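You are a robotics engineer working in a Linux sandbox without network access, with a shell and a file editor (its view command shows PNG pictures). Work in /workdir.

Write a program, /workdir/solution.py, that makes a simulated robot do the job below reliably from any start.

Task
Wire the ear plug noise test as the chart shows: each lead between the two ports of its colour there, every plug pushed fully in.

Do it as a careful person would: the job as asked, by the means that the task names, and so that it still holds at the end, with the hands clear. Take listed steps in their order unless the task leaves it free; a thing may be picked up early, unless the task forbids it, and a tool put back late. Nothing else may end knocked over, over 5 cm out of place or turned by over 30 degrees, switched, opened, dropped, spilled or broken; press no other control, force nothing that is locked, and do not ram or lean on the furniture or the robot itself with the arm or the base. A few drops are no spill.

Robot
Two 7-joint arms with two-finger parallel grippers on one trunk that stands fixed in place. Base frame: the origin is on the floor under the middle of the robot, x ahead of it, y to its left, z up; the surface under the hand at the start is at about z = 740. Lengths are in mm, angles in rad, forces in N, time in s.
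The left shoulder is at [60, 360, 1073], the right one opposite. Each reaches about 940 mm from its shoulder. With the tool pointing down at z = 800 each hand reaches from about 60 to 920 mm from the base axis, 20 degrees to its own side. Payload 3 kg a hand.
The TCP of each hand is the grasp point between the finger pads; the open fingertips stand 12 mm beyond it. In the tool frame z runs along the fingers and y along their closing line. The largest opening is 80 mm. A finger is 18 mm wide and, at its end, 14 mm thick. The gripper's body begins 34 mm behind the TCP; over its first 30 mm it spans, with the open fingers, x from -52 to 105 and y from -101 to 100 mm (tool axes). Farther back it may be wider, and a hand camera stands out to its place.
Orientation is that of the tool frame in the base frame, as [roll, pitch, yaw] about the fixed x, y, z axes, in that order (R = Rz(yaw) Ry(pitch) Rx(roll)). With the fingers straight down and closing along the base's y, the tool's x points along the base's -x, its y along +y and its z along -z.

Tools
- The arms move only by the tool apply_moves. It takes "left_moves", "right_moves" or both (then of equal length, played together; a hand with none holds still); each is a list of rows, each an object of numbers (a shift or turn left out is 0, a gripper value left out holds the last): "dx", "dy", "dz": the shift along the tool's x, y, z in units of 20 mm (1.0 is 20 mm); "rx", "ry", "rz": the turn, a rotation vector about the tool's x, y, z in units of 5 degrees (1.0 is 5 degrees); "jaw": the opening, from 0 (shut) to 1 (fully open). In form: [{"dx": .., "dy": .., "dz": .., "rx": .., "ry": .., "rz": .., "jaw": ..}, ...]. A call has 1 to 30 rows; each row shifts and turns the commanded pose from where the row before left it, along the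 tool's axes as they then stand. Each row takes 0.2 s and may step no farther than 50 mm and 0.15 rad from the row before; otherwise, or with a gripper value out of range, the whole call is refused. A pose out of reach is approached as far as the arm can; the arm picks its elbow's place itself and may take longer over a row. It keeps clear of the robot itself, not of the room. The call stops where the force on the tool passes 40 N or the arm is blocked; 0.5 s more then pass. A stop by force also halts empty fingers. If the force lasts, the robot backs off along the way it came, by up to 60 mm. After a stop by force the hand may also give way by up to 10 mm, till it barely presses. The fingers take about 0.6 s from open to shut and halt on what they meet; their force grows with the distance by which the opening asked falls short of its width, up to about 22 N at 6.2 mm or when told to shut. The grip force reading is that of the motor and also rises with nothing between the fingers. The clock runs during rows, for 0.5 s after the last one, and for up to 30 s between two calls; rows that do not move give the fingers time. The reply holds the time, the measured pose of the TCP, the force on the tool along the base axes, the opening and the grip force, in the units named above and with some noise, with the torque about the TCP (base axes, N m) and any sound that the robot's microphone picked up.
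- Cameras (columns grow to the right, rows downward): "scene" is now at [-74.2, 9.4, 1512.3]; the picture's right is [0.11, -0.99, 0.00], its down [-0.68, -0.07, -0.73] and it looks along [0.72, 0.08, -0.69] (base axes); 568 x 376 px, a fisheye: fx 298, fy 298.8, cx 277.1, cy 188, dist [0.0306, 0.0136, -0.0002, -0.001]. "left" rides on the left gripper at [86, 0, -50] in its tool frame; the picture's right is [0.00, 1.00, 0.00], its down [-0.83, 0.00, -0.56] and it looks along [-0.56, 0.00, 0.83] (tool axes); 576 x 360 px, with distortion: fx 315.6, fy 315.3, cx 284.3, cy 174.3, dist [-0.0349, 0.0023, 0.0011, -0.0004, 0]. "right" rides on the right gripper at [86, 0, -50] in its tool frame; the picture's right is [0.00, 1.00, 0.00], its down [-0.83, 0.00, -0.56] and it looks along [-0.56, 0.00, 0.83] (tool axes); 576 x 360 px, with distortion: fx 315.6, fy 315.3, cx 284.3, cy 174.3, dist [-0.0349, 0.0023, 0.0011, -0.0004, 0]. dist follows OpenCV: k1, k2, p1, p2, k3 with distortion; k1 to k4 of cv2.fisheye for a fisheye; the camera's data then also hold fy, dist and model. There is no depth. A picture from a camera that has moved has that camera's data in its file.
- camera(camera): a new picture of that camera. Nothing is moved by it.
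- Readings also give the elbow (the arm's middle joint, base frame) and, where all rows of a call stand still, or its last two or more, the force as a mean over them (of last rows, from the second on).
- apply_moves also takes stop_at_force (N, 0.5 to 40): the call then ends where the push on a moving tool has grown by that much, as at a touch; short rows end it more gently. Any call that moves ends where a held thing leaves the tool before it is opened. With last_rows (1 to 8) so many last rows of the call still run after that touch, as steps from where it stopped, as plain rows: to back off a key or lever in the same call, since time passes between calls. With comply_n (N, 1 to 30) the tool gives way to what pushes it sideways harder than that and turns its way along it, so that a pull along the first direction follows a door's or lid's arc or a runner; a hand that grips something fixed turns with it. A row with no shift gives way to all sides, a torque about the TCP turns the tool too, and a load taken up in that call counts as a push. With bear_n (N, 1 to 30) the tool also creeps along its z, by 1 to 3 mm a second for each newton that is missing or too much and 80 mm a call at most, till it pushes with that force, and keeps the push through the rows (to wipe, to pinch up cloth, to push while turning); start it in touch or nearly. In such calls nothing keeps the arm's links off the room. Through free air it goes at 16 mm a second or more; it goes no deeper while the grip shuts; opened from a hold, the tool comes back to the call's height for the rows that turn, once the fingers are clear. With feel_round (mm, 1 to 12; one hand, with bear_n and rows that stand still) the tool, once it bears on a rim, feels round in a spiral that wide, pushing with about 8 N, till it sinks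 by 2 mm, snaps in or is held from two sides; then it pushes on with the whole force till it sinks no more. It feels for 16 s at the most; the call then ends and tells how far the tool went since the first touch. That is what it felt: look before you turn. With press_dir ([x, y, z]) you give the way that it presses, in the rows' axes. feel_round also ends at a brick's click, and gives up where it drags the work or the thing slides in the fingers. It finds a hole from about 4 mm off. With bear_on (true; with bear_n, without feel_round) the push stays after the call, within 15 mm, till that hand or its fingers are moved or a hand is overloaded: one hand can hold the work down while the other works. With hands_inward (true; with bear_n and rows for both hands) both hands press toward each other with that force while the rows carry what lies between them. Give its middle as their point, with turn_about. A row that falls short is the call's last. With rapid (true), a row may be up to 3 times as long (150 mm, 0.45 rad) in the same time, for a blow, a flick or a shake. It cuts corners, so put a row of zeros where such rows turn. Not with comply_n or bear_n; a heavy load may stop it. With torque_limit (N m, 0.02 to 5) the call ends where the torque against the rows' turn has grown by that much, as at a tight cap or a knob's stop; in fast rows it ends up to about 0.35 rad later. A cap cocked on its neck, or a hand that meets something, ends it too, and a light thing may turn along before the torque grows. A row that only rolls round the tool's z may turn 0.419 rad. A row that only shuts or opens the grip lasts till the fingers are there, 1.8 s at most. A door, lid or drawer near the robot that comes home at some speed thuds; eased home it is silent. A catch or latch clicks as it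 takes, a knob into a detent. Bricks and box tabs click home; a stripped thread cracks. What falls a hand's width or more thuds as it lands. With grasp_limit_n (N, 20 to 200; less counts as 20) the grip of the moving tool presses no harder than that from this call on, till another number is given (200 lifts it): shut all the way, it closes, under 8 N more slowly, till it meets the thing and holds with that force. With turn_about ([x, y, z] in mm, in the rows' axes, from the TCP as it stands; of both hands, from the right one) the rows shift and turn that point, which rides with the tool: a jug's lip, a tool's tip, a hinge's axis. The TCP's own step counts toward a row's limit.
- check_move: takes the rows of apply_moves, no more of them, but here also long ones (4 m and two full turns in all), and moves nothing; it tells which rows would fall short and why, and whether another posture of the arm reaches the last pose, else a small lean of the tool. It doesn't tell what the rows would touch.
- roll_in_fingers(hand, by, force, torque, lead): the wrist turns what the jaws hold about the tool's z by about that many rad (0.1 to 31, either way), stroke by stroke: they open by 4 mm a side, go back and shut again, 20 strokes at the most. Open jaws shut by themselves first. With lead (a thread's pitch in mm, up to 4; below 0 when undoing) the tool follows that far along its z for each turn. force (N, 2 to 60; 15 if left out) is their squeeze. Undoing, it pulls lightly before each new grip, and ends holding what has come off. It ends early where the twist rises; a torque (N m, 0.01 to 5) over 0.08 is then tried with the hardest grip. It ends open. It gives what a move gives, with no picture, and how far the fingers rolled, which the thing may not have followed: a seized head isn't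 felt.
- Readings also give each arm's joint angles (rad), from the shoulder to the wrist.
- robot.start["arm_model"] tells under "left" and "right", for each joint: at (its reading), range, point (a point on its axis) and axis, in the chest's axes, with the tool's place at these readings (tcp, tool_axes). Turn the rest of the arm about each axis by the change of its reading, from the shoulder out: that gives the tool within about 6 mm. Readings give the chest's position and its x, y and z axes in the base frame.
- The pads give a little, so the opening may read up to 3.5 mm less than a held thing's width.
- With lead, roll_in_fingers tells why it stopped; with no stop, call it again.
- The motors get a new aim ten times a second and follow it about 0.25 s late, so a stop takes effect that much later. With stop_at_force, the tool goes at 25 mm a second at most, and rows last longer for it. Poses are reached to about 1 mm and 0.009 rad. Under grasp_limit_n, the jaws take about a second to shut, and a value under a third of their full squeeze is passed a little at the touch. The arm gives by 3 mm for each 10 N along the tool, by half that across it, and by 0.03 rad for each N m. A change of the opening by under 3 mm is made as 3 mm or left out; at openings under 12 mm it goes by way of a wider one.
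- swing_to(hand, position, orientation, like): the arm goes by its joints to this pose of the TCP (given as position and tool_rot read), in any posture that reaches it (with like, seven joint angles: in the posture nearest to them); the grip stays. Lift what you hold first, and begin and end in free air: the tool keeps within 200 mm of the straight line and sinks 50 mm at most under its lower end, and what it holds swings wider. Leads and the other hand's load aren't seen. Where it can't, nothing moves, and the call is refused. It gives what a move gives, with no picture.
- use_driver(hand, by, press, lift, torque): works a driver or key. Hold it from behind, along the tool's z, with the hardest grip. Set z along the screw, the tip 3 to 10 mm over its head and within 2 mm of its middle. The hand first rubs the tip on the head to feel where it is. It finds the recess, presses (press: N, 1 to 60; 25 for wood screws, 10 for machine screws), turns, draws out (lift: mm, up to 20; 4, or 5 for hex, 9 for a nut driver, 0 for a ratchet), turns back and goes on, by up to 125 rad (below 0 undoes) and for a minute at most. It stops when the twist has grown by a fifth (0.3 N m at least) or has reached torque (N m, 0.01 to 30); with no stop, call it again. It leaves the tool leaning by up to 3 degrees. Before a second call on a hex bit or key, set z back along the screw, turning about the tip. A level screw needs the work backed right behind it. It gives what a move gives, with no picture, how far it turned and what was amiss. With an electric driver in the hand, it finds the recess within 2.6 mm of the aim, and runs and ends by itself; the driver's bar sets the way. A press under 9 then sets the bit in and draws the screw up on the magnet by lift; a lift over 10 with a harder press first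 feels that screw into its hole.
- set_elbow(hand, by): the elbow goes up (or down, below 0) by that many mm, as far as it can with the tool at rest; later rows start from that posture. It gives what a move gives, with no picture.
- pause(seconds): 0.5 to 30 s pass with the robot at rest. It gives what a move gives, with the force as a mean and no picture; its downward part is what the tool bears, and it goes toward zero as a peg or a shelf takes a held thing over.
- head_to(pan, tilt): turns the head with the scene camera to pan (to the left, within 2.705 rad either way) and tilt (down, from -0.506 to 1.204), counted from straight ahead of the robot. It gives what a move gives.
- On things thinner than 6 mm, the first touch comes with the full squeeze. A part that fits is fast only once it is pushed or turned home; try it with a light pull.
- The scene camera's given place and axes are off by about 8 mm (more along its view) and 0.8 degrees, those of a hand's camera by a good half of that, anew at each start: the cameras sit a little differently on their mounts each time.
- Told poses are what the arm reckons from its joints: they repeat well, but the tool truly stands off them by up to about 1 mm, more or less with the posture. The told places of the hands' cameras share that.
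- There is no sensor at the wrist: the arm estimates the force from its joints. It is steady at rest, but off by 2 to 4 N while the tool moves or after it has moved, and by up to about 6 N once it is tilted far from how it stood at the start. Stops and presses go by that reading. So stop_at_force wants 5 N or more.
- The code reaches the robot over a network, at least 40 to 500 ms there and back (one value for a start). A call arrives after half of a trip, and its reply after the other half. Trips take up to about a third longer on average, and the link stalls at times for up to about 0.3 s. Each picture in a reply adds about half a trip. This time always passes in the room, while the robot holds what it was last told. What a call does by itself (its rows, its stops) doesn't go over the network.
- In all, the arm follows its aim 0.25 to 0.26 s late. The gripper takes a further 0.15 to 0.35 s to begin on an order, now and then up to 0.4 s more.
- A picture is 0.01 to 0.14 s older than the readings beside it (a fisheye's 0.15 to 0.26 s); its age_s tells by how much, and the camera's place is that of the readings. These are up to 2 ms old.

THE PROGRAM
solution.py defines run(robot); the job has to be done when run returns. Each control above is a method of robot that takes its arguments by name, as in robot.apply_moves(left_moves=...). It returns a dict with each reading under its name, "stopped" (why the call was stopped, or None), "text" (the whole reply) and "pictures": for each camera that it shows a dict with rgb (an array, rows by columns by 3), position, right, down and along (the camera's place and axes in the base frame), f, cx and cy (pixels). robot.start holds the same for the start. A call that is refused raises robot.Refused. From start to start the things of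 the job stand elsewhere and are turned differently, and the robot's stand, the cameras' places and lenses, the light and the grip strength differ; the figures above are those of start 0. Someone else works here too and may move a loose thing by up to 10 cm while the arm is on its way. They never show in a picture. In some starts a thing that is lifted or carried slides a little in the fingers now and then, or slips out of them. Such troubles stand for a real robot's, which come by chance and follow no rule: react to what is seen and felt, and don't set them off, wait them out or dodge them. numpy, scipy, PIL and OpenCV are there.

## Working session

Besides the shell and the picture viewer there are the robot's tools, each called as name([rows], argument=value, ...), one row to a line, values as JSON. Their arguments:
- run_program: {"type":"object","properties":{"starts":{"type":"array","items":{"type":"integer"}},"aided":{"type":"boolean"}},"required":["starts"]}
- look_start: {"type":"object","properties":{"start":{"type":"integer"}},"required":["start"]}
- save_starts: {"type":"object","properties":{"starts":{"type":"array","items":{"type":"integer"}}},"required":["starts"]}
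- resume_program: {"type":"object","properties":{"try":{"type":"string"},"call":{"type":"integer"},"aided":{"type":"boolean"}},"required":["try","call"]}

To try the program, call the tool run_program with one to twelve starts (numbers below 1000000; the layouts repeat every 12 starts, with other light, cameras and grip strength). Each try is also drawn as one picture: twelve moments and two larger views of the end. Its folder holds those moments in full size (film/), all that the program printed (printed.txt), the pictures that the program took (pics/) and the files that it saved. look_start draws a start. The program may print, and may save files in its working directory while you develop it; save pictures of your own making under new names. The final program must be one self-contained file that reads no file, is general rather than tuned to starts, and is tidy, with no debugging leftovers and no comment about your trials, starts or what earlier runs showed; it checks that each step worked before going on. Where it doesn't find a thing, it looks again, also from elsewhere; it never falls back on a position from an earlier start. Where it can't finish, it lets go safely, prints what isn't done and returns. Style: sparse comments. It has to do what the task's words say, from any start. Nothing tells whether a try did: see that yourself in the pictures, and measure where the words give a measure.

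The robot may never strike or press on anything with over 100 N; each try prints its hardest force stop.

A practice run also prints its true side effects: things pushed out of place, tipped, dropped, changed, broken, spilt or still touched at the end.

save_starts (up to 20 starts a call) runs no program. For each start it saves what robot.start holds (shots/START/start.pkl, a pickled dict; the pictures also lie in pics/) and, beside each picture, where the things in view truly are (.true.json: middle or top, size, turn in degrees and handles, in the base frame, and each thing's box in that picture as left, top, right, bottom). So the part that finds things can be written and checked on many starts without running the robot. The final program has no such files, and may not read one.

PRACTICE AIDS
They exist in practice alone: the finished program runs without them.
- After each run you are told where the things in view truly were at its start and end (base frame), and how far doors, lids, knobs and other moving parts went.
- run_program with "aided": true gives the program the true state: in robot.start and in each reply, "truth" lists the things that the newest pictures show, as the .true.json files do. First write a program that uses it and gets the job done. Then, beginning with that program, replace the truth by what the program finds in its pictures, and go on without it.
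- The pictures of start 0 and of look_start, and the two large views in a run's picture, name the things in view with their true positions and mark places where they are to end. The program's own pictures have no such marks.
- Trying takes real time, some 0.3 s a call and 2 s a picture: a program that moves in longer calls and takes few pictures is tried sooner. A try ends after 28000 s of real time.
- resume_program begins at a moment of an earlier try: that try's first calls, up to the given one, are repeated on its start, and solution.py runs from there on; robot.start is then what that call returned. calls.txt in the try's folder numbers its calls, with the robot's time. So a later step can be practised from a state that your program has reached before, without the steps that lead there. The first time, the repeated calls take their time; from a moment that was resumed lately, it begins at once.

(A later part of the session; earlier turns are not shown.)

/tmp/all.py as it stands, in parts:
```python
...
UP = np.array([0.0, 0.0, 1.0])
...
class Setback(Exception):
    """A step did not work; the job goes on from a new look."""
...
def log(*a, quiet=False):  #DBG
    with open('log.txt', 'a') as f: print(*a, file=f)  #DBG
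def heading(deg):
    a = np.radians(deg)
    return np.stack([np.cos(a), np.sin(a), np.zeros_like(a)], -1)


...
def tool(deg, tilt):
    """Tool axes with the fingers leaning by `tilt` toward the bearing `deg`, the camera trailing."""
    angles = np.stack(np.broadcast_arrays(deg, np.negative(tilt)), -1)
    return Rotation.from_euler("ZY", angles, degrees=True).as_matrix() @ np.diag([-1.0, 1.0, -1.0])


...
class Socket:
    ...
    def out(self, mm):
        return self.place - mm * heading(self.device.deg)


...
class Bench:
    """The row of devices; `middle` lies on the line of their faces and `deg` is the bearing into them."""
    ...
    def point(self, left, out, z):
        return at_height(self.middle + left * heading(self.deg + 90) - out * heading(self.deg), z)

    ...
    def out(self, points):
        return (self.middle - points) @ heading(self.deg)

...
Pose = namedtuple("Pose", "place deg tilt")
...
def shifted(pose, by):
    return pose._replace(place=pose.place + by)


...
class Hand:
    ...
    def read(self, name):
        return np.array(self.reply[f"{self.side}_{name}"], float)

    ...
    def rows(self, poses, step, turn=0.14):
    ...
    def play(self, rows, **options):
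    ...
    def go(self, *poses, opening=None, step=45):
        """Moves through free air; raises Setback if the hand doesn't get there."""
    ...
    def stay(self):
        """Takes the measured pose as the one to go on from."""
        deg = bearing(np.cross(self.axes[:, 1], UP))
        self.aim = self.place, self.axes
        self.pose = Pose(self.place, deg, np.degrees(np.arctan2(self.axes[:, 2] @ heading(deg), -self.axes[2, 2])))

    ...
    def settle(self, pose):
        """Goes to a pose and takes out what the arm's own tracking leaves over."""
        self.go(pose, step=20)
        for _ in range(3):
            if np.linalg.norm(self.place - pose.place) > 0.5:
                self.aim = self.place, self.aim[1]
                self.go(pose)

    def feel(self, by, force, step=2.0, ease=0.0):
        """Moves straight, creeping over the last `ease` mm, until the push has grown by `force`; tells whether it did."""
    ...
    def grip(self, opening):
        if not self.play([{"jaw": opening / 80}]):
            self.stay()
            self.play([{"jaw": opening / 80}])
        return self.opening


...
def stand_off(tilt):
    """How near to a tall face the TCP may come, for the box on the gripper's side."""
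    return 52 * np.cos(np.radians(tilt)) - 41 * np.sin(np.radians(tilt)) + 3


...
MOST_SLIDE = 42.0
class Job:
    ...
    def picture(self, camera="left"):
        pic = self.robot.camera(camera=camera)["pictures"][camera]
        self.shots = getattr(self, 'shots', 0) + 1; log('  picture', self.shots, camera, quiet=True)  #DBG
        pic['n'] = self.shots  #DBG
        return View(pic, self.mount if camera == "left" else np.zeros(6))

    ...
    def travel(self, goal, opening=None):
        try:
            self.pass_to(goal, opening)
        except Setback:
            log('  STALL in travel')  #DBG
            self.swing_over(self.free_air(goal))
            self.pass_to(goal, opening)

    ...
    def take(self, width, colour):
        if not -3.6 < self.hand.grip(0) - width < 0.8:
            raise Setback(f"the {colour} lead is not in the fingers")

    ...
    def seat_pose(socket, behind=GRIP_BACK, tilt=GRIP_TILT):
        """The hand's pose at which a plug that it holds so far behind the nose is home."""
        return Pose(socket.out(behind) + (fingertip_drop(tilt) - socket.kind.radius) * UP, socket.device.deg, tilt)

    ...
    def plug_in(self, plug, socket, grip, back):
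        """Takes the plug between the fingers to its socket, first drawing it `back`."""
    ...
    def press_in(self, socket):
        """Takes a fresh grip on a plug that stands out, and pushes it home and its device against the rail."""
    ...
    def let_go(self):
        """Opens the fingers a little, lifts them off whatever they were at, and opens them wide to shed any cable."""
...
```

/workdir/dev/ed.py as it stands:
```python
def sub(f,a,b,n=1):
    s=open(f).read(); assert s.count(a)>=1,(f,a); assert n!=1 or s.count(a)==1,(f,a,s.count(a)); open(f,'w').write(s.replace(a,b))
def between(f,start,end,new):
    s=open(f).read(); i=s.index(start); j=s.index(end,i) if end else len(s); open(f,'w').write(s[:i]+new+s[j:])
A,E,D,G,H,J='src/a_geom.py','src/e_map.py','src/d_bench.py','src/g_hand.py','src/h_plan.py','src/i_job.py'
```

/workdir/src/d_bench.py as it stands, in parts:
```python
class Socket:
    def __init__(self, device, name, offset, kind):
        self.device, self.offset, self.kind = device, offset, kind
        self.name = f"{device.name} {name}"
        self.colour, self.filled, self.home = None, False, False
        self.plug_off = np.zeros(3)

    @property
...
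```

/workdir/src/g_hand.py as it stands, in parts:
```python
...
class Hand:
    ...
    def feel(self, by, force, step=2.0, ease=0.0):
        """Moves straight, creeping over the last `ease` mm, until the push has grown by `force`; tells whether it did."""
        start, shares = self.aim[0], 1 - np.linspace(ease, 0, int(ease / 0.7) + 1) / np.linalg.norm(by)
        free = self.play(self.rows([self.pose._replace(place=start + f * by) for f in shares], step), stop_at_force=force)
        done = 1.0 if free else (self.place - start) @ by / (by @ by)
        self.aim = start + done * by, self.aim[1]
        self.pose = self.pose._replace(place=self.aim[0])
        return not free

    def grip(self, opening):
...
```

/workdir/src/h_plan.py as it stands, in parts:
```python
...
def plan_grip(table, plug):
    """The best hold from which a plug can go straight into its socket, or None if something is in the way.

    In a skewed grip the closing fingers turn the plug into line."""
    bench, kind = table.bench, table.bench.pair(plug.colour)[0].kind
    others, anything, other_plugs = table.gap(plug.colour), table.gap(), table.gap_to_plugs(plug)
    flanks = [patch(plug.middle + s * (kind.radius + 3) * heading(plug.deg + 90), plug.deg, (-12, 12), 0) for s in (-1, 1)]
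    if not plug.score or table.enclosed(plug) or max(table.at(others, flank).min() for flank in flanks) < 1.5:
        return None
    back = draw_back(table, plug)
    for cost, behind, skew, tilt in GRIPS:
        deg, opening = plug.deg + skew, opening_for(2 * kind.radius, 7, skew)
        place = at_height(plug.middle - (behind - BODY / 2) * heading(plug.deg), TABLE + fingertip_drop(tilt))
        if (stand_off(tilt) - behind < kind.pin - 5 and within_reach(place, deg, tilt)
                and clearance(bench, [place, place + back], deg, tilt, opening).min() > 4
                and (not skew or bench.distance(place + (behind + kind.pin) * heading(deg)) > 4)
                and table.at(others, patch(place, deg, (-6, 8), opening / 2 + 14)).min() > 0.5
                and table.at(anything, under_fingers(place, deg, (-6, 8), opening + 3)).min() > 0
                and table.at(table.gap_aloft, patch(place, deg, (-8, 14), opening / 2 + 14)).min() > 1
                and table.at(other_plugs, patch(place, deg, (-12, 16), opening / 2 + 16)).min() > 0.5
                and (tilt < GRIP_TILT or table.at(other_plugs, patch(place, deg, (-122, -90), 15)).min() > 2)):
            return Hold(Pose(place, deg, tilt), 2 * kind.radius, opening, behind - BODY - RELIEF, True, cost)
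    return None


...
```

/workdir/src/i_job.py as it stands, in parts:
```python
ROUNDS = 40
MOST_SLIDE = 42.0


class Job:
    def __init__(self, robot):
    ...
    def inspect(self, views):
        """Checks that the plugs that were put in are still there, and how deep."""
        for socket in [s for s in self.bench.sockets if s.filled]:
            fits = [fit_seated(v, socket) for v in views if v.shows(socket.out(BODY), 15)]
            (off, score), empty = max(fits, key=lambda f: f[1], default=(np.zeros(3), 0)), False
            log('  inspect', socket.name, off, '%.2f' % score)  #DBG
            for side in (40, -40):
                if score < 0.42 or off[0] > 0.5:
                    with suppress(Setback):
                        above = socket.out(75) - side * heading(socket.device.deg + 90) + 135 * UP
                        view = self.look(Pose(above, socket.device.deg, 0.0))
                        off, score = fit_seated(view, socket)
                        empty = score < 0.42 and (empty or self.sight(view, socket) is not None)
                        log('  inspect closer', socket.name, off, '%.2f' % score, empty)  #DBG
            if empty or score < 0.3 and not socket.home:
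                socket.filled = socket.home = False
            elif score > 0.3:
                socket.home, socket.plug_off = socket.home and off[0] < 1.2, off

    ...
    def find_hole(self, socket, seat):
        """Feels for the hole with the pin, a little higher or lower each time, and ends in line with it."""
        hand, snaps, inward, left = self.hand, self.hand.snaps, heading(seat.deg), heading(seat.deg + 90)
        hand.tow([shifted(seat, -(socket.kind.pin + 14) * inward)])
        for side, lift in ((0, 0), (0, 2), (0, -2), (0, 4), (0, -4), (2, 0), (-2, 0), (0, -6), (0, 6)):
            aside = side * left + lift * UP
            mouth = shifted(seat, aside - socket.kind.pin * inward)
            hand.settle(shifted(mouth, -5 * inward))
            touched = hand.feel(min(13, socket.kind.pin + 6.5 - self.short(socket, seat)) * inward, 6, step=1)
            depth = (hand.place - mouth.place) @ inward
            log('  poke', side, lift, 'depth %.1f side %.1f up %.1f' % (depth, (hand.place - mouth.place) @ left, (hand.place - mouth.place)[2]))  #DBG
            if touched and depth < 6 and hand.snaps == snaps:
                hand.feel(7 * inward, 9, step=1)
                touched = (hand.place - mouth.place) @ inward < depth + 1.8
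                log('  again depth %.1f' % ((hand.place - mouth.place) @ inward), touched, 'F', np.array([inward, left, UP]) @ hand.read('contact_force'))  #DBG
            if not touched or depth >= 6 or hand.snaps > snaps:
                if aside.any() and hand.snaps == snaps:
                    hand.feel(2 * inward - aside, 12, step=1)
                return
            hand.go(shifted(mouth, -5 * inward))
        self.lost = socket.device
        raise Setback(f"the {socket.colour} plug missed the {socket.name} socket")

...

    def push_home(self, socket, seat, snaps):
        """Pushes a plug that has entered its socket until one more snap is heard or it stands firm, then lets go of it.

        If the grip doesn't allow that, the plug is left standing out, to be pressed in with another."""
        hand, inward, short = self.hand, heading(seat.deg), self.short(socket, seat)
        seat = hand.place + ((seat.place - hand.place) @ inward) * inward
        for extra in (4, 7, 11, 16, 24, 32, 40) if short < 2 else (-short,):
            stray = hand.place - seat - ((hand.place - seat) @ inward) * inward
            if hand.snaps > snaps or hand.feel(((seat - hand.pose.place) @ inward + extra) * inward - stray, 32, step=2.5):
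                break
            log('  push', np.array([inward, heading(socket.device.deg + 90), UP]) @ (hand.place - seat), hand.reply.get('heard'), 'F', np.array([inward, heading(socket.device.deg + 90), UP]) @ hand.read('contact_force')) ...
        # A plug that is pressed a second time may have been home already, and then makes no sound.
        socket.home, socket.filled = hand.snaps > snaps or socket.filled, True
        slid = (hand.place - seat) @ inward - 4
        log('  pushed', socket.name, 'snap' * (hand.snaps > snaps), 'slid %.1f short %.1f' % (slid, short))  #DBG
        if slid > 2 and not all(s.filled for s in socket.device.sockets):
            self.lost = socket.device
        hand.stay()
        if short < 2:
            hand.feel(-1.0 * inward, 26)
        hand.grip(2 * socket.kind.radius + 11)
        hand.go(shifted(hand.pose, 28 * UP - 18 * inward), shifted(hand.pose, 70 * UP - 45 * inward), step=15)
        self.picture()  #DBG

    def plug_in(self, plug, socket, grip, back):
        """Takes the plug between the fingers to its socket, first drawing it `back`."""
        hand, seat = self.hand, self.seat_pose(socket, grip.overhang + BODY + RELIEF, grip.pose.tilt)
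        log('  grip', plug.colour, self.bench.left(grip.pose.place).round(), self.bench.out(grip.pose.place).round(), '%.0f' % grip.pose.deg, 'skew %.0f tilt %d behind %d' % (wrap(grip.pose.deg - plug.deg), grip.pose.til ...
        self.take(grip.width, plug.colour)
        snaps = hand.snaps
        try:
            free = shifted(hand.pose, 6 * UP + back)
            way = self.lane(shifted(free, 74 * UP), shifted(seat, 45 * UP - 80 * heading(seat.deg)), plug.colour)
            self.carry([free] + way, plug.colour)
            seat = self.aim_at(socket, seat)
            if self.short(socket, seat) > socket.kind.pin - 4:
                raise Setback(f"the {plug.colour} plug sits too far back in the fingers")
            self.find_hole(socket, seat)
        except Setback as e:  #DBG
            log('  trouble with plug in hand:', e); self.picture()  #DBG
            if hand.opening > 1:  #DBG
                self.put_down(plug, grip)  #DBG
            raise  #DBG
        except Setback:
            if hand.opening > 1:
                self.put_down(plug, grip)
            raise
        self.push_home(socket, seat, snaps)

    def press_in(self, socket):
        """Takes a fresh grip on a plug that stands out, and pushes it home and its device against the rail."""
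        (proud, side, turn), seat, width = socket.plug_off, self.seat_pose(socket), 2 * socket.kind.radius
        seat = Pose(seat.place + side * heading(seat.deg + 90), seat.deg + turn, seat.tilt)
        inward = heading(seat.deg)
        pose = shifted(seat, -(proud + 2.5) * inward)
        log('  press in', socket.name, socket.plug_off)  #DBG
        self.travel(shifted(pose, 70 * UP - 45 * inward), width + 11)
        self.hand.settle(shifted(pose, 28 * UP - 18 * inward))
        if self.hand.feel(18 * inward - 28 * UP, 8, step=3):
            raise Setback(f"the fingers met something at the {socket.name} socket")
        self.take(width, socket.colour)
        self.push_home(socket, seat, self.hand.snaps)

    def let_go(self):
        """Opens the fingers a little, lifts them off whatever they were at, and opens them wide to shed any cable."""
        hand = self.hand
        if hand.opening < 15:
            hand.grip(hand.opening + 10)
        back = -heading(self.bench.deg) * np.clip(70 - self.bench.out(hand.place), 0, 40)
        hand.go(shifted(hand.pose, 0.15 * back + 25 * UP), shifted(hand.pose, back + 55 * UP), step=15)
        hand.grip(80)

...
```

```bash
cd /workdir; cat > /tmp/e.py <<'E'
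exec(open('dev/ed.py').read())
sub(G,"""        self.aim = start + done * by, self.aim[1]
        self.pose = self.pose._replace(place=self.aim[0])
        return not free
""","""        self.aim = start + done * by, tool(self.pose.deg, self.pose.tilt)
        self.pose = self.pose._replace(place=self.aim[0])
        return not free

    def rock(self, pivot):
        \"\"\"Leans round a point in a spiral that dies away, keeping up whatever push there is.\"\"\"
        (place, deg, tilt), rounds = self.pose, np.arange(1, 21) / 8
        leans = 4 * (1 - rounds / rounds[-1]) * np.exp(2j * np.pi * rounds)
        lever = tool(deg, tilt).T @ (self.place - pivot)
        poses = [Pose(place + (tool(d, t) - tool(deg, tilt)) @ lever, d, t) for d, t in zip(deg + leans.real, tilt + leans.imag)]
        if not self.play(self.rows(poses, 45)):
            self.stay()
""")
sub(D,"""        self.plug_off = np.zeros(3)
""","""        self.plug_off, self.snapped = np.zeros(3), False
""")
sub(J,"""                socket.filled = socket.home = False
""","""                socket.filled = socket.home = socket.snapped = False
""")
sub(J,"socket.home and off[0] < 1.2, off","socket.home and off[0] < (3 if socket.snapped else 1.2), off")
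sub(H,"stand_off(tilt) - behind < kind.pin - 5 and","stand_off(tilt) - behind < min(kind.pin - 5, 14) and")
sub(J,"MOST_SLIDE = 42.0\n","""MOST_SLIDE = 42.0
# How far to the left of a socket's place and how far above it the pin tries for the hole, in this order.
POKES = ((0, 0), (0, -2.5), (0, 2.5), (0, -5), *((side, lift) for lift in (-1.2, 1.2, -3.7) for side in (2.2, -2.2)), (0, 5), (0, -7.5))
""")
sub(J,'''"""Feels for the hole with the pin, a little higher or lower each time, and ends in line with it."""''','''"""Feels for the hole with the pin, which ends a few mm deep in it."""''')
sub(J,"""        for side, lift in ((0, 0), (0, 2), (0, -2), (0, 4), (0, -4), (2, 0), (-2, 0), (0, -6), (0, 6)):
            aside = side * left + lift * UP
            mouth = shifted(seat, aside - socket.kind.pin * inward)
""","""        for side, lift in POKES:
            mouth = shifted(seat, side * left + lift * UP - socket.kind.pin * inward)
""")
sub(J,"""                if aside.any() and hand.snaps == snaps:
                    hand.feel(2 * inward - aside, 12, step=1)
""","")
between(J,"    def push_home(","    def plug_in(",'''    def push(self, socket, seat, snaps):
        """Pushes the held plug on until one more snap is heard, it stands firm or the hand may go no farther.

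        The hand gives way to side forces, and rocks a plug that sticks. Gives how far the plug then stands out."""
        hand, inward, short = self.hand, heading(seat.deg), self.short(socket, seat)
        end, pushes = MOST_SLIDE if short < 2 else -short, [32, 27, 22]
        for _ in range(45):
            beyond, force = (hand.place - seat.place) @ inward, hand.read("contact_force")
            log('  push', np.array([inward, heading(seat.deg + 90), UP]) @ (hand.place - seat.place), hand.reply.get('heard') or '', 'F', np.array([inward, heading(seat.deg + 90), UP]) @ force)  #DBG
            if hand.snaps > snaps or beyond > end - 0.7 or not pushes:
                break
            load = -force @ inward
            hand.feel(np.clip(min((pushes[-1] - load) / 4, end - beyond), 0.2, 3) * inward + (force + load * inward) / 5, 30, step=4)
            if hand.snaps == snaps and load > pushes[-1] - 4 and (hand.place - seat.place) @ inward < beyond + 0.5:
                pushes.pop()
                if beyond < -1:
                    log('  rock')  #DBG
                    hand.rock(socket.place)
        proud = (seat.place - hand.place) @ inward
        hand.feel(hand.place - hand.pose.place + 0.5 * inward, 30, step=4)
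        log('  pushed', socket.name, 'snap' * (hand.snaps > snaps), 'slid %.1f short %.1f' % (-proud, short), 'F', np.array([inward, heading(seat.deg + 90), UP]) @ hand.read('contact_force'))  #DBG
        if proud < -5 and not all(s.filled for s in socket.device.sockets):
            self.lost = socket.device
        socket.snapped = hand.snaps > snaps
        return proud

    def fresh_seat(self, socket, proud, side, turn):
        """The seat pose for a new grip on a plug that stands out, taken low since such a plug droops."""
        place, deg, tilt = self.seat_pose(socket)
        return Pose(place + side * heading(deg + 90) - (3 + max(proud - socket.kind.pin / 2, 0) / 2) * UP, deg + turn, tilt)

    def leave(self, socket):
        hand, inward = self.hand, heading(self.hand.pose.deg)
        hand.grip(2 * socket.kind.radius + 11)
        hand.go(shifted(hand.pose, 28 * UP - 18 * inward), shifted(hand.pose, 70 * UP - 45 * inward), step=15)
        self.picture()  #DBG

    def push_home(self, socket, seat, snaps):
        """Seats a plug that has entered its socket, taking a new grip on it if the first one doesn't do."""
        hand, width = self.hand, 2 * socket.kind.radius
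        socket.filled = True
        proud = self.push(socket, seat, snaps)
        if not socket.snapped and proud > 1:
            seat = self.fresh_seat(socket, proud, (hand.place - socket.place) @ heading(seat.deg + 90), 0)
            hand.grip(width + 9)
            hand.settle(shifted(seat, -(proud + 1.5) * heading(seat.deg)))
            log('  new grip %.1f' % proud); self.picture()  #DBG
            self.take(width, socket.colour)
            self.push(socket, seat, snaps)
        socket.home = socket.snapped
        self.leave(socket)

''')
sub(J,"self.short(socket, seat) > socket.kind.pin - 4:","self.short(socket, seat) > 0.7 * socket.kind.pin:")
between(J,"    def press_in(","    def let_go(",'''    def press_in(self, socket):
        """Goes back to a plug that stands out, and pushes it home and its device against the rail."""
        hand, (proud, side, turn), width = self.hand, socket.plug_off, 2 * socket.kind.radius
        seat = self.fresh_seat(socket, proud + 2.5, side, turn)
        inward = heading(seat.deg)
        pose = shifted(seat, -(proud + 2.5) * inward)
        log('  press in', socket.name, socket.plug_off)  #DBG
        self.travel(shifted(pose, 70 * UP - 45 * inward), width + 11)
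        hand.settle(shifted(pose, 28 * UP - 18 * inward))
        if hand.feel(18 * inward - 28 * UP, 8, step=3):
            raise Setback(f"the fingers met something at the {socket.name} socket")
        snaps = hand.snaps
        self.take(width, socket.colour)
        # A plug that was home already makes no sound; the next pictures tell.
        socket.home = self.push(socket, seat, snaps) < 4 or socket.snapped
        self.leave(socket)

''')
E
python3 /tmp/e.py && python3 dev/build.py && cat dev/sum.py | head -30
```

```text
1812 lines
import sys,glob,re
for d in sys.argv[1:]:
    for r in sorted(glob.glob('/workdir/runs/%s*'%d)):
        print('==',r.split('/')[-1])
        for l in open(r+'/log.txt'):
            l=l.rstrip().replace('np.float64','')
            if l.startswith('   play') and ('40 N' in l or 'blocked' in l): print(l[:260])
            elif l.startswith('   swing refused'): print(l[:200])
            elif l.startswith(('   play','  picture','   swing','  inspect ','MAP','  down')) and 'closer' not in l: continue
            else: print(re.sub(r' +',' ',l).replace("'",'')[:330])
        print(open(r+'/printed.txt').read()[-700:])
```

```bash
cd /workdir; cat > /tmp/e.py <<'E'
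exec(open('dev/ed.py').read())
sub(J,"        socket.snapped = hand.snaps > snaps\n","        socket.snapped |= hand.snaps > snaps\n")
E
python3 /tmp/e.py && python3 dev/build.py; cat > /tmp/mock.py <<'E'
import os,sys; os.makedirs('/tmp/mk',exist_ok=True); os.chdir('/tmp/mk'); open('log.txt','w')
sys.path.insert(0,'/workdir'); from solution import *
class R:
    class Refused(Exception): pass
    def __init__(s,p,deg,tilt,jam):
        s.p=p.copy(); s.R=tool(deg,tilt); s.jaw=13.8; s.jam=jam; s.p0=p.copy(); s.inw=heading(deg); s.start=s.rep()
    def rep(s):
        d=(s.p-s.p0)@s.inw; load=max(d-s.jam,0)/0.27; pos=s.p-s.inw*load*0.27
        return dict(left_position=pos.tolist(),left_tool_rot=Rotation.from_matrix(s.R).as_euler('xyz').tolist(),left_opening=max(s.jaw,13.8),left_contact_force=(-load*s.inw).tolist(),stopped=None,heard=None,**{'left_joint angles':[0]*7})
    def apply_moves(s,left_moves,**k):
        assert 1<=len(left_moves)<=30
        for r in left_moves:
            d=np.array([r.get(x,0) for x in('dx','dy','dz')])*20; w=np.radians(np.array([r.get(x,0) for x in('rx','ry','rz')])*5)
            assert np.isfinite(d).all() and np.linalg.norm(d)<=50 and np.linalg.norm(w)<=.15
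            s.p=s.p+s.R@d; s.R=s.R@Rotation.from_rotvec(w).as_matrix()
            if 'jaw' in r: s.jaw=r['jaw']*80
        return s.rep()
b=Bench(np.array([500.,200,740]),-45.)
for d,l in zip(b.devices,(255,125,-70,-260)): d.face,d.deg=b.point(l,0,780.5),-45.
s=b.sockets[4]; s.colour='blue'
seat=Job.seat_pose(s); p=seat.place-22*heading(-45.)
r=R(p,-45.,31.,8); j=Job(r); j.bench=b; j.hand.stay(); j.picture=lambda *a:None
j.push_home(s,seat,0); s.plug_off=np.array([10.,0,0]); j.press_in(s)
print(''.join(l for l in open('log.txt') if 'play' not in l)); print(r.p-j.hand.aim[0], r.R-j.hand.aim[1])
E
python3 /tmp/mock.py | head -60
```

```text
1812 lines
  push [-22.  -0.   0.]  F [0. 0. 0.]
  push [-19.   0.   0.]  F [0. 0. 0.]
  push [-16.   0.   0.]  F [0. 0. 0.]
  push [-14.   0.   0.]  F [-3.7 -0.   0. ]
  push [-14.   0.   0.]  F [-14.8  -0.    0. ]
  push [-14.   0.   0.]  F [-21.5  -0.    0. ]
  rock
  push [-14.   0.   0.]  F [-22.2  -0.    0. ]
  push [-14.   0.   0.]  F [-26.6  -0.    0. ]
  rock
  push [-14.   0.   0.]  F [-27.4  -0.    0. ]
  push [-14.   0.   0.]  F [-31.7  -0.    0. ]
  rock
  push [-14.   0.   0.]  F [-32.4  -0.    0. ]
  pushed level meter LEFT  slid -14.0 short 0.0 F [-1.9 -0.   0. ]
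  new grip 14.0
  push [-15.5  -0.    0. ]  F [0. 0. 0.]
  push [-14.  -0.   0.]  F [-5.6 -0.   0. ]
  push [-14.  -0.   0.]  F [-16.7  -0.    0. ]
  push [-14.  -0.   0.]  F [-21.6  -0.    0. ]
  rock
  push [-14.  -0.   0.]  F [-22.3  -0.    0. ]
  push [-14.  -0.   0.]  F [-26.7  -0.    0. ]
  rock
  push [-14.  -0.   0.]  F [-27.4  -0.    0. ]
  push [-14.  -0.   0.]  F [-31.7  -0.    0. ]
  rock
  push [-14.  -0.   0.]  F [-32.4  -0.    0. ]
  pushed level meter LEFT  slid -14.0 short 0.0 F [-1.9 -0.   0. ]
  press in level meter LEFT [10.  0.  0.]
  push [-14.  -0.   0.]  F [-5.6 -0.   0. ]
  push [-14.  -0.   0.]  F [-16.7  -0.    0. ]
  push [-14.  -0.   0.]  F [-21.6  -0.    0. ]
  rock
  push [-14.  -0.   0.]  F [-22.3  -0.    0. ]
  push [-14.  -0.   0.]  F [-26.7  -0.    0. ]
  rock
  push [-14.  -0.   0.]  F [-27.4  -0.    0. ]
  push [-14.  -0.   0.]  F [-31.7  -0.    0. ]
  rock
  push [-14.  -0.   0.]  F [-32.4  -0.    0. ]
  pushed level meter LEFT  slid -14.0 short 0.0 F [-1.9 -0.   0. ]

[0. 0. 0.] [[-0.  0. -0.]
 [ 0.  0.  0.]
 [ 0. -0.  0.]]
```

```bash
cd /workdir; sed -i 's/\[32, 27, 22\]/[30, 26, 22]/' src/i_job.py; python3 dev/build.py; grep -c exp_push solution.py
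```

```text
1812 lines
0
```

run_program(starts=[87,88,92,96,97,98,101,102,103,105,106,107])

```text
start 87: the program ran to its end; ended at 964 s after 486 calls; force stops 3, the hardest at 40 N; side effects: none; picture: runs/031_start87/film.png
truly, at the start (base frame, mm): yellow lead middle [638.0, 269.0, 743.0]; yellow plug middle [800.0, 435.0, 746.0], turned -41.0 degrees; yellow plug middle [475.0, 103.0, 746.0], turned 131.0 degrees; blue lead middle [618.0, 67.0, 743.0]; blue plug middle [787.0, 237.0, 747.0], turned 135.0 degrees; blue plug middle [450.0, -104.0, 747.0], turned -44.0 degrees; red lead middle [631.0, 188.0, 743.0]; red plug middle [795.0, 363.0, 747.0], turned 135.0 degrees; red plug middle [467.0, 12.0, 747.0], turned -40.0 degrees; green lead middle [548.0, 144.0, 743.0]; green plug middle [710.0, 308.0, 746.0], turned -44.0 degrees; green plug middle [385.0, -18.0, 746.0], turned 134.0 degrees; battery pack middle [544.0, -162.0, 784.0], turned -135.0 degrees; level meter middle [664.0, -25.0, 799.0], turned -141.0 degrees; wiring chart middle [808.0, -58.0, 934.0], turned -135.0 degrees
truly, at the end (base frame, mm): yellow lead middle [698.0, 235.0, 766.0]; yellow plug middle [866.0, 242.0, 780.0], turned 48.0 degrees; yellow plug middle [678.0, 69.0, 780.0], turned -135.0 degrees; blue lead middle [640.0, 184.0, 761.0]; blue plug middle [799.0, 163.0, 780.0], turned -136.0 degrees; blue plug middle [647.0, 26.0, 780.0], turned -133.0 degrees; red lead middle [594.0, 140.0, 759.0]; red plug middle [756.0, 121.0, 780.0], turned -134.0 degrees; red plug middle [610.0, -11.0, 780.0], turned 52.0 degrees; green lead middle [447.0, 1.0, 767.0]; green plug middle [494.0, -113.0, 779.0], turned -129.0 degrees; green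 plug middle [566.0, -40.0, 780.0], turned 178.0 degrees; battery pack middle [544.0, -163.0, 784.0], turned -135.0 degrees; level meter middle [670.0, -34.0, 799.0], turned -135.0 degrees; wiring chart middle [808.0, -58.0, 934.0], turned -135.0 degrees
All eight plugs are seated.

start 88: the program ran to its end; ended at 824 s after 482 calls; force stops 1, the hardest at 40 N; side effects: none; picture: runs/031_start88/film.png
truly, at the start (base frame, mm): yellow lead middle [621.0, 268.0, 743.0]; yellow plug middle [804.0, 410.0, 746.0], turned -49.0 degrees; yellow plug middle [438.0, 125.0, 746.0], turned 123.0 degrees; blue lead middle [673.0, 108.0, 743.0]; blue plug middle [842.0, 278.0, 747.0], turned 135.0 degrees; blue plug middle [506.0, -64.0, 747.0], turned -44.0 degrees; red lead middle [645.0, 159.0, 743.0]; red plug middle [817.0, 326.0, 747.0], turned 132.0 degrees; red plug middle [473.0, -9.0, 747.0], turned -42.0 degrees; green lead middle [566.0, 159.0, 743.0]; green plug middle [733.0, 317.0, 746.0], turned -46.0 degrees; battery pack middle [579.0, -126.0, 784.0], turned -135.0 degrees; level meter middle [693.0, 16.0, 799.0], turned -141.0 degrees; wiring chart middle [883.0, 10.0, 934.0], turned -134.0 degrees
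truly, at the end (base frame, mm): yellow lead middle [732.0, 266.0, 763.0]; yellow plug middle [904.0, 281.0, 780.0], turned -132.0 degrees; yellow plug middle [714.0, 103.0, 780.0], turned -148.0 degrees; blue lead middle [692.0, 231.0, 761.0]; blue plug middle [837.0, 201.0, 780.0], turned -136.0 degrees; blue plug middle [682.0, 62.0, 780.0], turned -134.0 degrees; red lead middle [630.0, 177.0, 759.0]; red plug middle [794.0, 159.0, 780.0], turned 34.0 degrees; red plug middle [645.0, 25.0, 780.0], turned -137.0 degrees; green lead middle [472.0, 24.0, 775.0]; green plug middle [529.0, -78.0, 779.0], turned -129.0 degrees; green plug middle [602.0, -5.0, 780.0], turned -143.0 degrees; battery pack middle [580.0, -127.0, 784.0], turned -135.0 degrees; level meter middle [706.0, 1.0, 799.0], turned -135.0 degrees
All eight plugs are seated.

start 92: the program ran to its end; ended at 964 s after 569 calls; force stops 0; side effects: none; picture: runs/031_start92/film.png
truly, at the start (base frame, mm): yellow lead middle [622.0, 189.0, 743.0]; yellow plug middle [782.0, 357.0, 746.0], turned -41.0 degrees; yellow plug middle [462.0, 21.0, 746.0], turned 132.0 degrees; blue lead middle [645.0, 61.0, 743.0]; blue plug middle [822.0, 223.0, 747.0], turned 132.0 degrees; blue plug middle [470.0, -103.0, 747.0], turned -47.0 degrees; red lead middle [746.0, 122.0, 743.0]; red plug middle [905.0, 302.0, 747.0], turned 137.0 degrees; red plug middle [588.0, -59.0, 747.0], turned -38.0 degrees; green lead middle [666.0, 171.0, 743.0]; green plug middle [828.0, 334.0, 746.0], turned -44.0 degrees; green plug middle [504.0, 9.0, 746.0], turned 134.0 degrees; battery pack middle [568.0, -201.0, 784.0], turned -143.0 degrees; wiring chart middle [844.0, -94.0, 934.0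], turned -135.0 degrees; level meter middle [709.0, -65.0, 799.0], turned -135.0 degrees
truly, at the end (base frame, mm): yellow lead middle [732.0, 195.0, 759.0]; yellow plug middle [903.0, 209.0, 779.0], turned 42.0 degrees; yellow plug middle [717.0, 37.0, 780.0], turned 45.0 degrees; blue lead middle [668.0, 141.0, 759.0]; blue plug middle [832.0, 127.0, 780.0], turned -135.0 degrees; blue plug middle [687.0, -6.0, 780.0], turned -135.0 degrees; red lead middle [629.0, 99.0, 757.0]; red plug middle [790.0, 84.0, 780.0], turned -135.0 degrees; red plug middle [649.0, -42.0, 780.0], turned 45.0 degrees; green lead middle [507.0, -27.0, 759.0]; green plug middle [522.0, -156.0, 779.0], turned -130.0 degrees; green plug middle [606.0, -72.0, 780.0], turned -144.0 degrees; battery pack middle [572.0, -206.0, 784.0], turned -135.0 degrees; level meter middle [710.0, -66.0, 799.0], turned -135.0 degrees; wiring chart middle [844.0, -94.0, 934.0], turned -135.0 degrees
Setback: the red plug has slipped in the fingers
All eight plugs are seated.

start 96: the program ran to its end; ended at 2026 s after 1384 calls; force stops 50, the hardest at 75 N; side effects: none; picture: runs/031_start96/film.png
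truly, at the start (base frame, mm): yellow lead middle [608.0, 286.0, 743.0]; yellow plug middle [785.0, 436.0, 746.0], turned -47.0 degrees; yellow plug middle [431.0, 136.0, 746.0], turned 126.0 degrees; blue lead middle [584.0, 114.0, 743.0]; blue plug middle [767.0, 268.0, 747.0], turned 130.0 degrees; blue plug middle [404.0, -45.0, 747.0], turned -49.0 degrees; red lead middle [714.0, 208.0, 743.0]; red plug middle [885.0, 376.0, 747.0], turned 134.0 degrees; red plug middle [542.0, 40.0, 747.0], turned -45.0 degrees; green lead middle [569.0, 220.0, 743.0]; green plug middle [738.0, 377.0, 746.0], turned -47.0 degrees; green plug middle [400.0, 65.0, 746.0], turned 132.0 degrees; battery pack middle [511.0, -115.0, 784.0], turned -138.0 degrees; level meter middle [638.0, 6.0, 799.0], turned -135.0 degrees; wiring chart middle [771.0, -34.0, 934.0], turned -136.0 degrees
truly, at the end (base frame, mm): yellow lead middle [636.0, 265.0, 752.0]; yellow plug middle [842.0, 290.0, 780.0], turned 20.0 degrees; yellow plug middle [439.0, 148.0, 746.0], turned 130.0 degrees; blue lead middle [526.0, 243.0, 764.0]; blue plug middle [722.0, 199.0, 780.0], turned -113.0 degrees; blue plug middle [503.0, 146.0, 780.0], turned -128.0 degrees; red lead middle [524.0, 213.0, 768.0]; red plug middle [700.0, 143.0, 780.0], turned 68.0 degrees; red plug middle [475.0, 101.0, 780.0], turned 51.0 degrees; green lead middle [572.0, 229.0, 764.0]; green plug middle [478.0, 117.0, 746.0], turned -22.0 degrees; level meter middle [537.0, 85.0, 799.0], turned -128.0 degrees; test ear block middle [762.0, 150.0, 787.0], turned -113.0 degrees; wiring chart middle [771.0, -34.0, 934.0], turned -136.0 degrees; tone speaker middle [887.0, 244.0, 816.0], turned -135.0 degrees; battery pack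 middle [515.0, -121.0, 784.0], turned -135.0 degrees
Setback: the green lead can't be taken where it was meant to be
Setback: the hand did not get to where it was sent
Setback: the hand did not get to where it was sent
Setback: the hand did not get to where it was sent
Setback: the hand did not get to where it was sent
Setback: the hand did not get to where it was sent
Setback: the hand did not get to where it was sent
Setback: the hand did not get to where it was sent
Setback: the hand did not get to where it was sent
Setback: the hand did not get to where it was sent
Setback: the hand did not get to where it was sent
Setback: the hand did not get to where it was sent
Setback: the hand did not get to where it was sent
Setback: the hand did not get to where it was sent
Setback: the hand did not get to where it was sent
Setback: the hand did not get to where it was sent
Setback: the hand did not get to where it was sent
Setback: the hand did not get to where it was sent
Setback: the hand did not get to where it was sent
Setback: the hand did not get to where it was sent
Setback: the hand did not get to where it was sent
Setback: the hand did not get to where it was sent
Setback: the hand did not get to where it was sent
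Setback: the hand did not get to where it was sent
Setback: the hand did not get to where it was sent
Setback: the hand did not get to where it was sent
Setback: the hand did not get to where it was sent
Setback: the hand did not get to where it was sent
Not done: no plug is seated in level meter TONE, level meter POWER, battery pack POWER

start 97: the program ran to its end; ended at 625 s after 402 calls; force stops 1, the hardest at 40 N; side effects: green lead a on the floor; green lead b on the floor; blue lead a on the floor; blue lead b on the floor; picture: runs/031_start97/film.png
truly, at the start (base frame, mm): yellow lead middle [709.0, 293.0, 743.0]; yellow plug middle [827.0, 492.0, 746.0], turned -24.0 degrees; yellow plug middle [597.0, 91.0, 746.0], turned -31.0 degrees; blue lead middle [603.0, 168.0, 744.0]; blue plug middle [814.0, 282.0, 747.0], turned -67.0 degrees; blue plug middle [410.0, 28.0, 747.0], turned 128.0 degrees; red lead middle [702.0, 249.0, 744.0]; red plug middle [890.0, 398.0, 747.0], turned 126.0 degrees; red plug middle [537.0, 76.0, 747.0], turned -38.0 degrees; green lead middle [604.0, 272.0, 743.0]; green plug middle [721.0, 462.0, 746.0], turned 159.0 degrees; green plug middle [444.0, 109.0, 746.0], turned 125.0 degrees; battery pack middle [527.0, -82.0, 784.0], turned -139.0 degrees; level meter middle [674.0, 41.0, 799.0], turned -135.0 degrees; wiring chart middle [752.0, -48.0, 934.0], turned -134.0 degrees
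truly, at the end (base frame, mm): yellow lead middle [700.0, 304.0, 761.0]; yellow plug middle [872.0, 319.0, 780.0], turned -135.0 degrees; yellow plug middle [682.0, 142.0, 780.0], turned -136.0 degrees; blue lead middle [256.0, 54.0, 8.0]; blue plug middle [267.0, -170.0, 8.0], turned 155.0 degrees; red lead middle [596.0, 214.0, 758.0]; red plug middle [753.0, 188.0, 780.0], turned -135.0 degrees; red plug middle [614.0, 63.0, 780.0], turned 47.0 degrees; green lead middle [582.0, 554.0, 4.0]; green plug middle [431.0, 389.0, 6.0], turned 143.0 degrees; tone speaker middle [917.0, 274.0, 816.0], turned -135.0 degrees; test ear block middle [814.0, 170.0, 787.0], turned -135.0 degrees; level meter middle [674.0, 40.0, 799.0], turned -135.0 degrees; wiring chart middle [752.0, -48.0, 934.0], turned -134.0 degrees
Setback: the hand did not get to where it was sent
Not done: no plug is seated in test ears LEFT, level meter LEFT, level meter POWER, battery pack POWER

start 98: the program ran to its end; ended at 1144 s after 607 calls; force stops 2, the hardest at 40 N; side effects: none; picture: runs/031_start98/film.png
truly, at the start (base frame, mm): yellow lead middle [641.0, 246.0, 743.0]; yellow plug middle [818.0, 395.0, 746.0], turned -41.0 degrees; yellow plug middle [466.0, 95.0, 746.0], turned -40.0 degrees; blue lead middle [639.0, 127.0, 744.0]; blue plug middle [828.0, 273.0, 747.0], turned 130.0 degrees; blue plug middle [459.0, -28.0, 747.0], turned -47.0 degrees; red lead middle [725.0, 227.0, 743.0]; red plug middle [890.0, 401.0, 747.0], turned 137.0 degrees; red plug middle [563.0, 50.0, 747.0], turned -45.0 degrees; green lead middle [553.0, 197.0, 744.0]; green plug middle [735.0, 338.0, 746.0], turned -53.0 degrees; green plug middle [376.0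, 50.0, 746.0], turned 129.0 degrees; battery pack middle [561.0, -117.0, 784.0], turned -124.0 degrees; level meter middle [697.0, 9.0, 799.0], turned -134.0 degrees; wiring chart middle [844.0, -23.0, 934.0], turned -135.0 degrees
truly, at the end (base frame, mm): yellow lead middle [731.0, 262.0, 766.0]; yellow plug middle [908.0, 284.0, 779.0], turned -132.0 degrees; yellow plug middle [713.0, 104.0, 780.0], turned 81.0 degrees; blue lead middle [678.0, 222.0, 761.0]; blue plug middle [842.0, 206.0, 780.0], turned -135.0 degrees; blue plug middle [682.0, 61.0, 780.0], turned -135.0 degrees; red lead middle [641.0, 179.0, 758.0]; red plug middle [800.0, 163.0, 780.0], turned -135.0 degrees; red plug middle [646.0, 24.0, 780.0], turned 45.0 degrees; green lead middle [469.0, -18.0, 761.0]; green plug middle [526.0, -82.0, 781.0], turned 57.0 degrees; green plug middle [602.0, -5.0, 779.0], turned 123.0 degrees; battery pack middle [576.0, -131.0, 784.0], turned -135.0 degrees; level meter middle [706.0, 1.0, 799.0], turned -135.0 degrees; wiring chart middle [844.0, -23.0, 934.0], turned -135.0 degrees
Setback: the red plug has slipped in the fingers
All eight plugs are seated.

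start 101: the program ran to its end; ended at 991 s after 527 calls; force stops 1, the hardest at 40 N; side effects: none; picture: runs/031_start101/film.png
truly, at the start (base frame, mm): yellow lead middle [578.0, 261.0, 743.0]; yellow plug middle [754.0, 411.0, 746.0], turned -51.0 degrees; blue lead middle [620.0, 146.0, 743.0]; blue plug middle [792.0, 312.0, 747.0], turned 134.0 degrees; blue plug middle [448.0, -23.0, 747.0], turned -45.0 degrees; red lead middle [550.0, 137.0, 743.0]; red plug middle [715.0, 312.0, 747.0], turned 133.0 degrees; red plug middle [386.0, -37.0, 747.0], turned -20.0 degrees; green lead middle [466.0, 190.0, 743.0]; green plug middle [617.0, 363.0, 746.0], turned -41.0 degrees; green plug middle [318.0, 14.0, 746.0], turned 140.0 degrees; wiring chart middle [775.0, -24.0, 934.0], turned -135.0 degrees; level meter middle [638.0, 5.0, 799.0], turned -135.0 degrees; battery pack middle [497.0, -120.0, 784.0], turned -130.0 degrees; test ear block middle [774.0, 152.0, 787.0], turned -139.0 degrees
truly, at the end (base frame, mm): yellow lead middle [669.0, 270.0, 759.0]; yellow plug middle [843.0, 289.0, 780.0], turned -136.0 degrees; yellow plug middle [646.0, 107.0, 780.0], turned 174.0 degrees; blue lead middle [593.0, 199.0, 758.0]; blue plug middle [765.0, 201.0, 780.0], turned -135.0 degrees; blue plug middle [615.0, 65.0, 780.0], turned -135.0 degrees; red lead middle [558.0, 172.0, 757.0]; red plug middle [722.0, 158.0, 780.0], turned -133.0 degrees; red plug middle [579.0, 27.0, 780.0], turned -138.0 degrees; green lead middle [401.0, -9.0, 761.0]; green plug middle [456.0, -80.0, 780.0], turned -136.0 degrees; green plug middle [534.0, -1.0, 780.0], turned -129.0 degrees; battery pack middle [506.0, -130.0, 784.0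], turned -135.0 degrees; level meter middle [639.0, 4.0, 799.0], turned -135.0 degrees; wiring chart middle [775.0, -24.0, 934.0], turned -135.0 degrees
All eight plugs are seated.

start 102: the program ran to its end; ended at 1073 s after 561 calls; force stops 1, the hardest at 40 N; side effects: none; picture: runs/031_start102/film.png
truly, at the start (base frame, mm): yellow lead middle [681.0, 269.0, 743.0]; yellow plug middle [832.0, 445.0, 746.0], turned -42.0 degrees; yellow plug middle [533.0, 91.0, 746.0], turned 135.0 degrees; blue lead middle [684.0, 117.0, 743.0]; blue plug middle [850.0, 290.0, 747.0], turned 126.0 degrees; blue plug middle [518.0, -56.0, 748.0], turned -34.0 degrees; red lead middle [658.0, 167.0, 743.0]; red plug middle [834.0, 329.0, 747.0], turned 130.0 degrees; red plug middle [482.0, 4.0, 747.0], turned -37.0 degrees; green lead middle [615.0, 154.0, 747.0]; green plug middle [642.0, 99.0, 746.0], turned -55.0 degrees; green plug middle [467.0, 33.0, 746.0], turned -40.0 degrees; wiring chart middle [844.0, -23.0, 934.0], turned -135.0 degrees; battery pack middle [579.0, -127.0, 784.0], turned -135.0 degrees; level meter middle [709.0, 5.0, 799.0], turned -135.0 degrees
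truly, at the end (base frame, mm): yellow lead middle [741.0, 269.0, 762.0]; yellow plug middle [915.0, 290.0, 780.0], turned -136.0 degrees; yellow plug middle [718.0, 107.0, 780.0], turned -136.0 degrees; blue lead middle [579.0, 306.0, 525.0]; red lead middle [638.0, 180.0, 758.0]; red plug middle [798.0, 164.0, 780.0], turned -133.0 degrees; red plug middle [650.0, 28.0, 780.0], turned 46.0 degrees; green lead middle [471.0, -17.0, 762.0]; green plug middle [530.0, -77.0, 778.0], turned 46.0 degrees; green plug middle [606.0, -2.0, 779.0], turned 44.0 degrees; tone speaker middle [959.0, 245.0, 816.0], turned -135.0 degrees; test ear block middle [859.0, 145.0, 787.0], turned -135.0 degrees; wiring chart middle [844.0, -23.0, 934.0], turned -135.0 degrees; level meter middle [710.0, 5.0, 799.0], turned -135.0 degrees
Setback: the blue plug has slipped in the fingers
Not done: no plug is seated in test ears LEFT, level meter LEFT

start 103: the program ran to its end; ended at 896 s after 567 calls; force stops 1, the hardest at 40 N; side effects: none; picture: runs/031_start103/film.png
truly, at the start (base frame, mm): yellow lead middle [585.0, 152.0, 743.0]; yellow plug middle [754.0, 311.0, 746.0], turned -44.0 degrees; yellow plug middle [416.0, -7.0, 746.0], turned 129.0 degrees; blue lead middle [634.0, 41.0, 743.0]; blue plug middle [808.0, 206.0, 747.0], turned 133.0 degrees; blue plug middle [462.0, -127.0, 747.0], turned -46.0 degrees; red lead middle [689.0, 122.0, 743.0]; red plug middle [857.0, 294.0, 747.0], turned 134.0 degrees; red plug middle [522.0, -49.0, 747.0], turned -41.0 degrees; green lead middle [595.0, 86.0, 743.0]; green plug middle [761.0, 244.0, 746.0], turned -46.0 degrees; green plug middle [427.0, -71.0, 746.0], turned 133.0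 degrees; battery pack middle [559.0, -191.0, 784.0], turned -144.0 degrees; level meter middle [709.0, -65.0, 799.0], turned -135.0 degrees; wiring chart middle [844.0, -94.0, 934.0], turned -135.0 degrees
truly, at the end (base frame, mm): yellow lead middle [743.0, 204.0, 768.0]; yellow plug middle [920.0, 224.0, 780.0], turned -134.0 degrees; yellow plug middle [717.0, 37.0, 780.0], turned -137.0 degrees; blue lead middle [681.0, 156.0, 760.0]; blue plug middle [842.0, 136.0, 780.0], turned -135.0 degrees; blue plug middle [686.0, -5.0, 780.0], turned -135.0 degrees; red lead middle [635.0, 109.0, 760.0]; red plug middle [800.0, 94.0, 780.0], turned -135.0 degrees; red plug middle [649.0, -43.0, 780.0], turned -139.0 degrees; green lead middle [472.0, -47.0, 766.0]; green plug middle [523.0, -155.0, 779.0], turned -127.0 degrees; green plug middle [605.0, -72.0, 780.0], turned 157.0 degrees; battery pack middle [573.0, -205.0, 784.0], turned -135.0 degrees; level meter middle [710.0, -66.0, 799.0], turned -135.0 degrees; wiring chart middle [844.0, -94.0, 934.0], turned -135.0 degrees
All eight plugs are seated.

start 105: the program ran to its end; ended at 1144 s after 537 calls; force stops 0; side effects: none; picture: runs/031_start105/film.png
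truly, at the start (base frame, mm): yellow lead middle [492.0, 218.0, 743.0]; yellow plug middle [656.0, 381.0, 746.0], turned -42.0 degrees; yellow plug middle [327.0, 55.0, 746.0], turned 130.0 degrees; blue lead middle [583.0, 110.0, 743.0]; blue plug middle [765.0, 266.0, 747.0], turned 130.0 degrees; blue plug middle [403.0, -49.0, 747.0], turned -48.0 degrees; red lead middle [544.0, 129.0, 743.0]; red plug middle [722.0, 290.0, 747.0], turned 130.0 degrees; red plug middle [366.0, -31.0, 747.0], turned -45.0 degrees; green lead middle [597.0, 246.0, 743.0]; green plug middle [752.0, 416.0, 746.0], turned -42.0 degrees; green plug middle [442.0, 77.0, 746.0], turned 137.0 degrees; wiring chart middle [755.0, -35.0, 934.0], turned -135.0 degrees; battery pack middle [490.0, -106.0, 784.0], turned -135.0 degrees; level meter middle [620.0, 20.0, 799.0], turned -138.0 degrees; test ear block middle [788.0, 146.0, 787.0], turned -135.0 degrees
truly, at the end (base frame, mm): yellow lead middle [668.0, 269.0, 765.0]; yellow plug middle [843.0, 290.0, 780.0], turned -134.0 degrees; yellow plug middle [643.0, 103.0, 780.0], turned -145.0 degrees; blue lead middle [606.0, 217.0, 763.0]; blue plug middle [770.0, 206.0, 780.0], turned -136.0 degrees; blue plug middle [612.0, 61.0, 780.0], turned 45.0 degrees; red lead middle [562.0, 176.0, 760.0]; red plug middle [728.0, 163.0, 780.0], turned 45.0 degrees; red plug middle [575.0, 24.0, 780.0], turned 46.0 degrees; green lead middle [401.0, 18.0, 767.0]; green plug middle [456.0, -79.0, 780.0], turned -131.0 degrees; green plug middle [531.0, -5.0, 780.0], turned -142.0 degrees; battery pack middle [507.0, -129.0, 784.0], turned -135.0 degrees; level meter middle [635.0, 1.0, 799.0], turned -135.0 degrees; wiring chart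 middle [755.0, -35.0, 934.0], turned -135.0 degrees
Setback: the fingers met something above the table
All eight plugs are seated.

start 106: the program ran to its end; ended at 1347 s after 747 calls; force stops 5, the hardest at 40 N; side effects: none; picture: runs/031_start106/film.png
truly, at the start (base frame, mm): yellow lead middle [678.0, 253.0, 743.0]; yellow plug middle [871.0, 381.0, 746.0], turned -55.0 degrees; yellow plug middle [485.0, 124.0, 746.0], turned 119.0 degrees; blue lead middle [655.0, 104.0, 743.0]; blue plug middle [812.0, 285.0, 747.0], turned 139.0 degrees; blue plug middle [499.0, -79.0, 747.0], turned -40.0 degrees; red lead middle [599.0, 118.0, 743.0]; red plug middle [772.0, 284.0, 747.0], turned 129.0 degrees; red plug middle [438.0, -60.0, 747.0], turned -42.0 degrees; green lead middle [543.0, 181.0, 743.0]; green plug middle [720.0, 327.0, 746.0], turned -50.0 degrees; green plug middle [365.0, 35.0, 746.0], turned 129.0 degrees; battery pack middle [548.0, -151.0, 784.0], turned -135.0 degrees; level meter middle [665.0, -8.0, 799.0], turned -130.0 degrees; wiring chart middle [808.0, -58.0, 934.0], turned -135.0 degrees
truly, at the end (base frame, mm): yellow lead middle [717.0, 245.0, 759.0]; yellow plug middle [890.0, 266.0, 780.0], turned -136.0 degrees; yellow plug middle [689.0, 79.0, 780.0], turned 46.0 degrees; blue lead middle [655.0, 195.0, 759.0]; blue plug middle [812.0, 176.0, 780.0], turned 45.0 degrees; blue plug middle [658.0, 37.0, 780.0], turned 45.0 degrees; red lead middle [605.0, 151.0, 758.0]; red plug middle [769.0, 133.0, 780.0], turned -134.0 degrees; red plug middle [622.0, 0.0, 780.0], turned -136.0 degrees; green lead middle [449.0, -48.0, 759.0]; green plug middle [502.0, -105.0, 780.0],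 turned -136.0 degrees; green plug middle [577.0, -29.0, 779.0], turned 98.0 degrees; battery pack middle [552.0, -155.0, 784.0], turned -135.0 degrees; level meter middle [682.0, -23.0, 799.0], turned -135.0 degrees; wiring chart middle [808.0, -58.0, 934.0], turned -135.0 degrees
Setback: the green plug missed the battery pack POWER socket
All eight plugs are seated.

start 107: the program ran to its end; ended at 864 s after 529 calls; force stops 1, the hardest at 40 N; side effects: none; picture: runs/031_start107/film.png
truly, at the start (base frame, mm): yellow lead middle [684.0, 219.0, 743.0]; yellow plug middle [861.0, 370.0, 746.0], turned -46.0 degrees; blue lead middle [639.0, 38.0, 743.0]; blue plug middle [839.0, 170.0, 747.0], turned -60.0 degrees; blue plug middle [453.0, -113.0, 747.0], turned 132.0 degrees; red lead middle [727.0, 147.0, 743.0]; red plug middle [913.0, 299.0, 747.0], turned 125.0 degrees; red plug middle [542.0, -6.0, 747.0], turned -34.0 degrees; green lead middle [581.0, 96.0, 743.0]; green plug middle [755.0, 246.0, 746.0], turned -49.0 degrees; green plug middle [407.0, -53.0, 746.0], turned 130.0 degrees; battery pack middle [558.0, -183.0, 784.0], turned -133.0 degrees; level meter middle [697.0, -52.0, 799.0], turned -129.0 degrees; wiring chart middle [854.0, -87.0, 934.0], turned -135.0 degrees; test ear block middle [839.0, 87.0, 787.0], turned -139.0 degrees
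truly, at the end (base frame, mm): yellow lead middle [739.0, 201.0, 763.0]; yellow plug middle [913.0, 219.0, 780.0], turned -104.0 degrees; yellow plug middle [719.0, 37.0, 780.0], turned 94.0 degrees; blue lead middle [675.0, 149.0, 761.0]; blue plug middle [836.0, 130.0, 780.0], turned -135.0 degrees; blue plug middle [687.0, -5.0, 780.0], turned -134.0 degrees; red lead middle [649.0, 119.0, 765.0]; red plug middle [794.0, 87.0, 780.0], turned 46.0 degrees; red plug middle [651.0, -42.0, 780.0], turned 45.0 degrees; green lead middle [472.0, -83.0, 760.0]; green plug middle [525.0, -153.0, 779.0], turned -114.0 degrees; green plug middle [606.0, -71.0, 780.0], turned -141.0 degrees; battery pack middle [575.0, -203.0, 784.0], turned -135.0 degrees; level meter middle [711.0, -65.0, 799.0], turned -135.0 degrees; wiring chart middle [854.0, -87.0, 934.0], turned -135.0 degrees
All eight plugs are seated.
```

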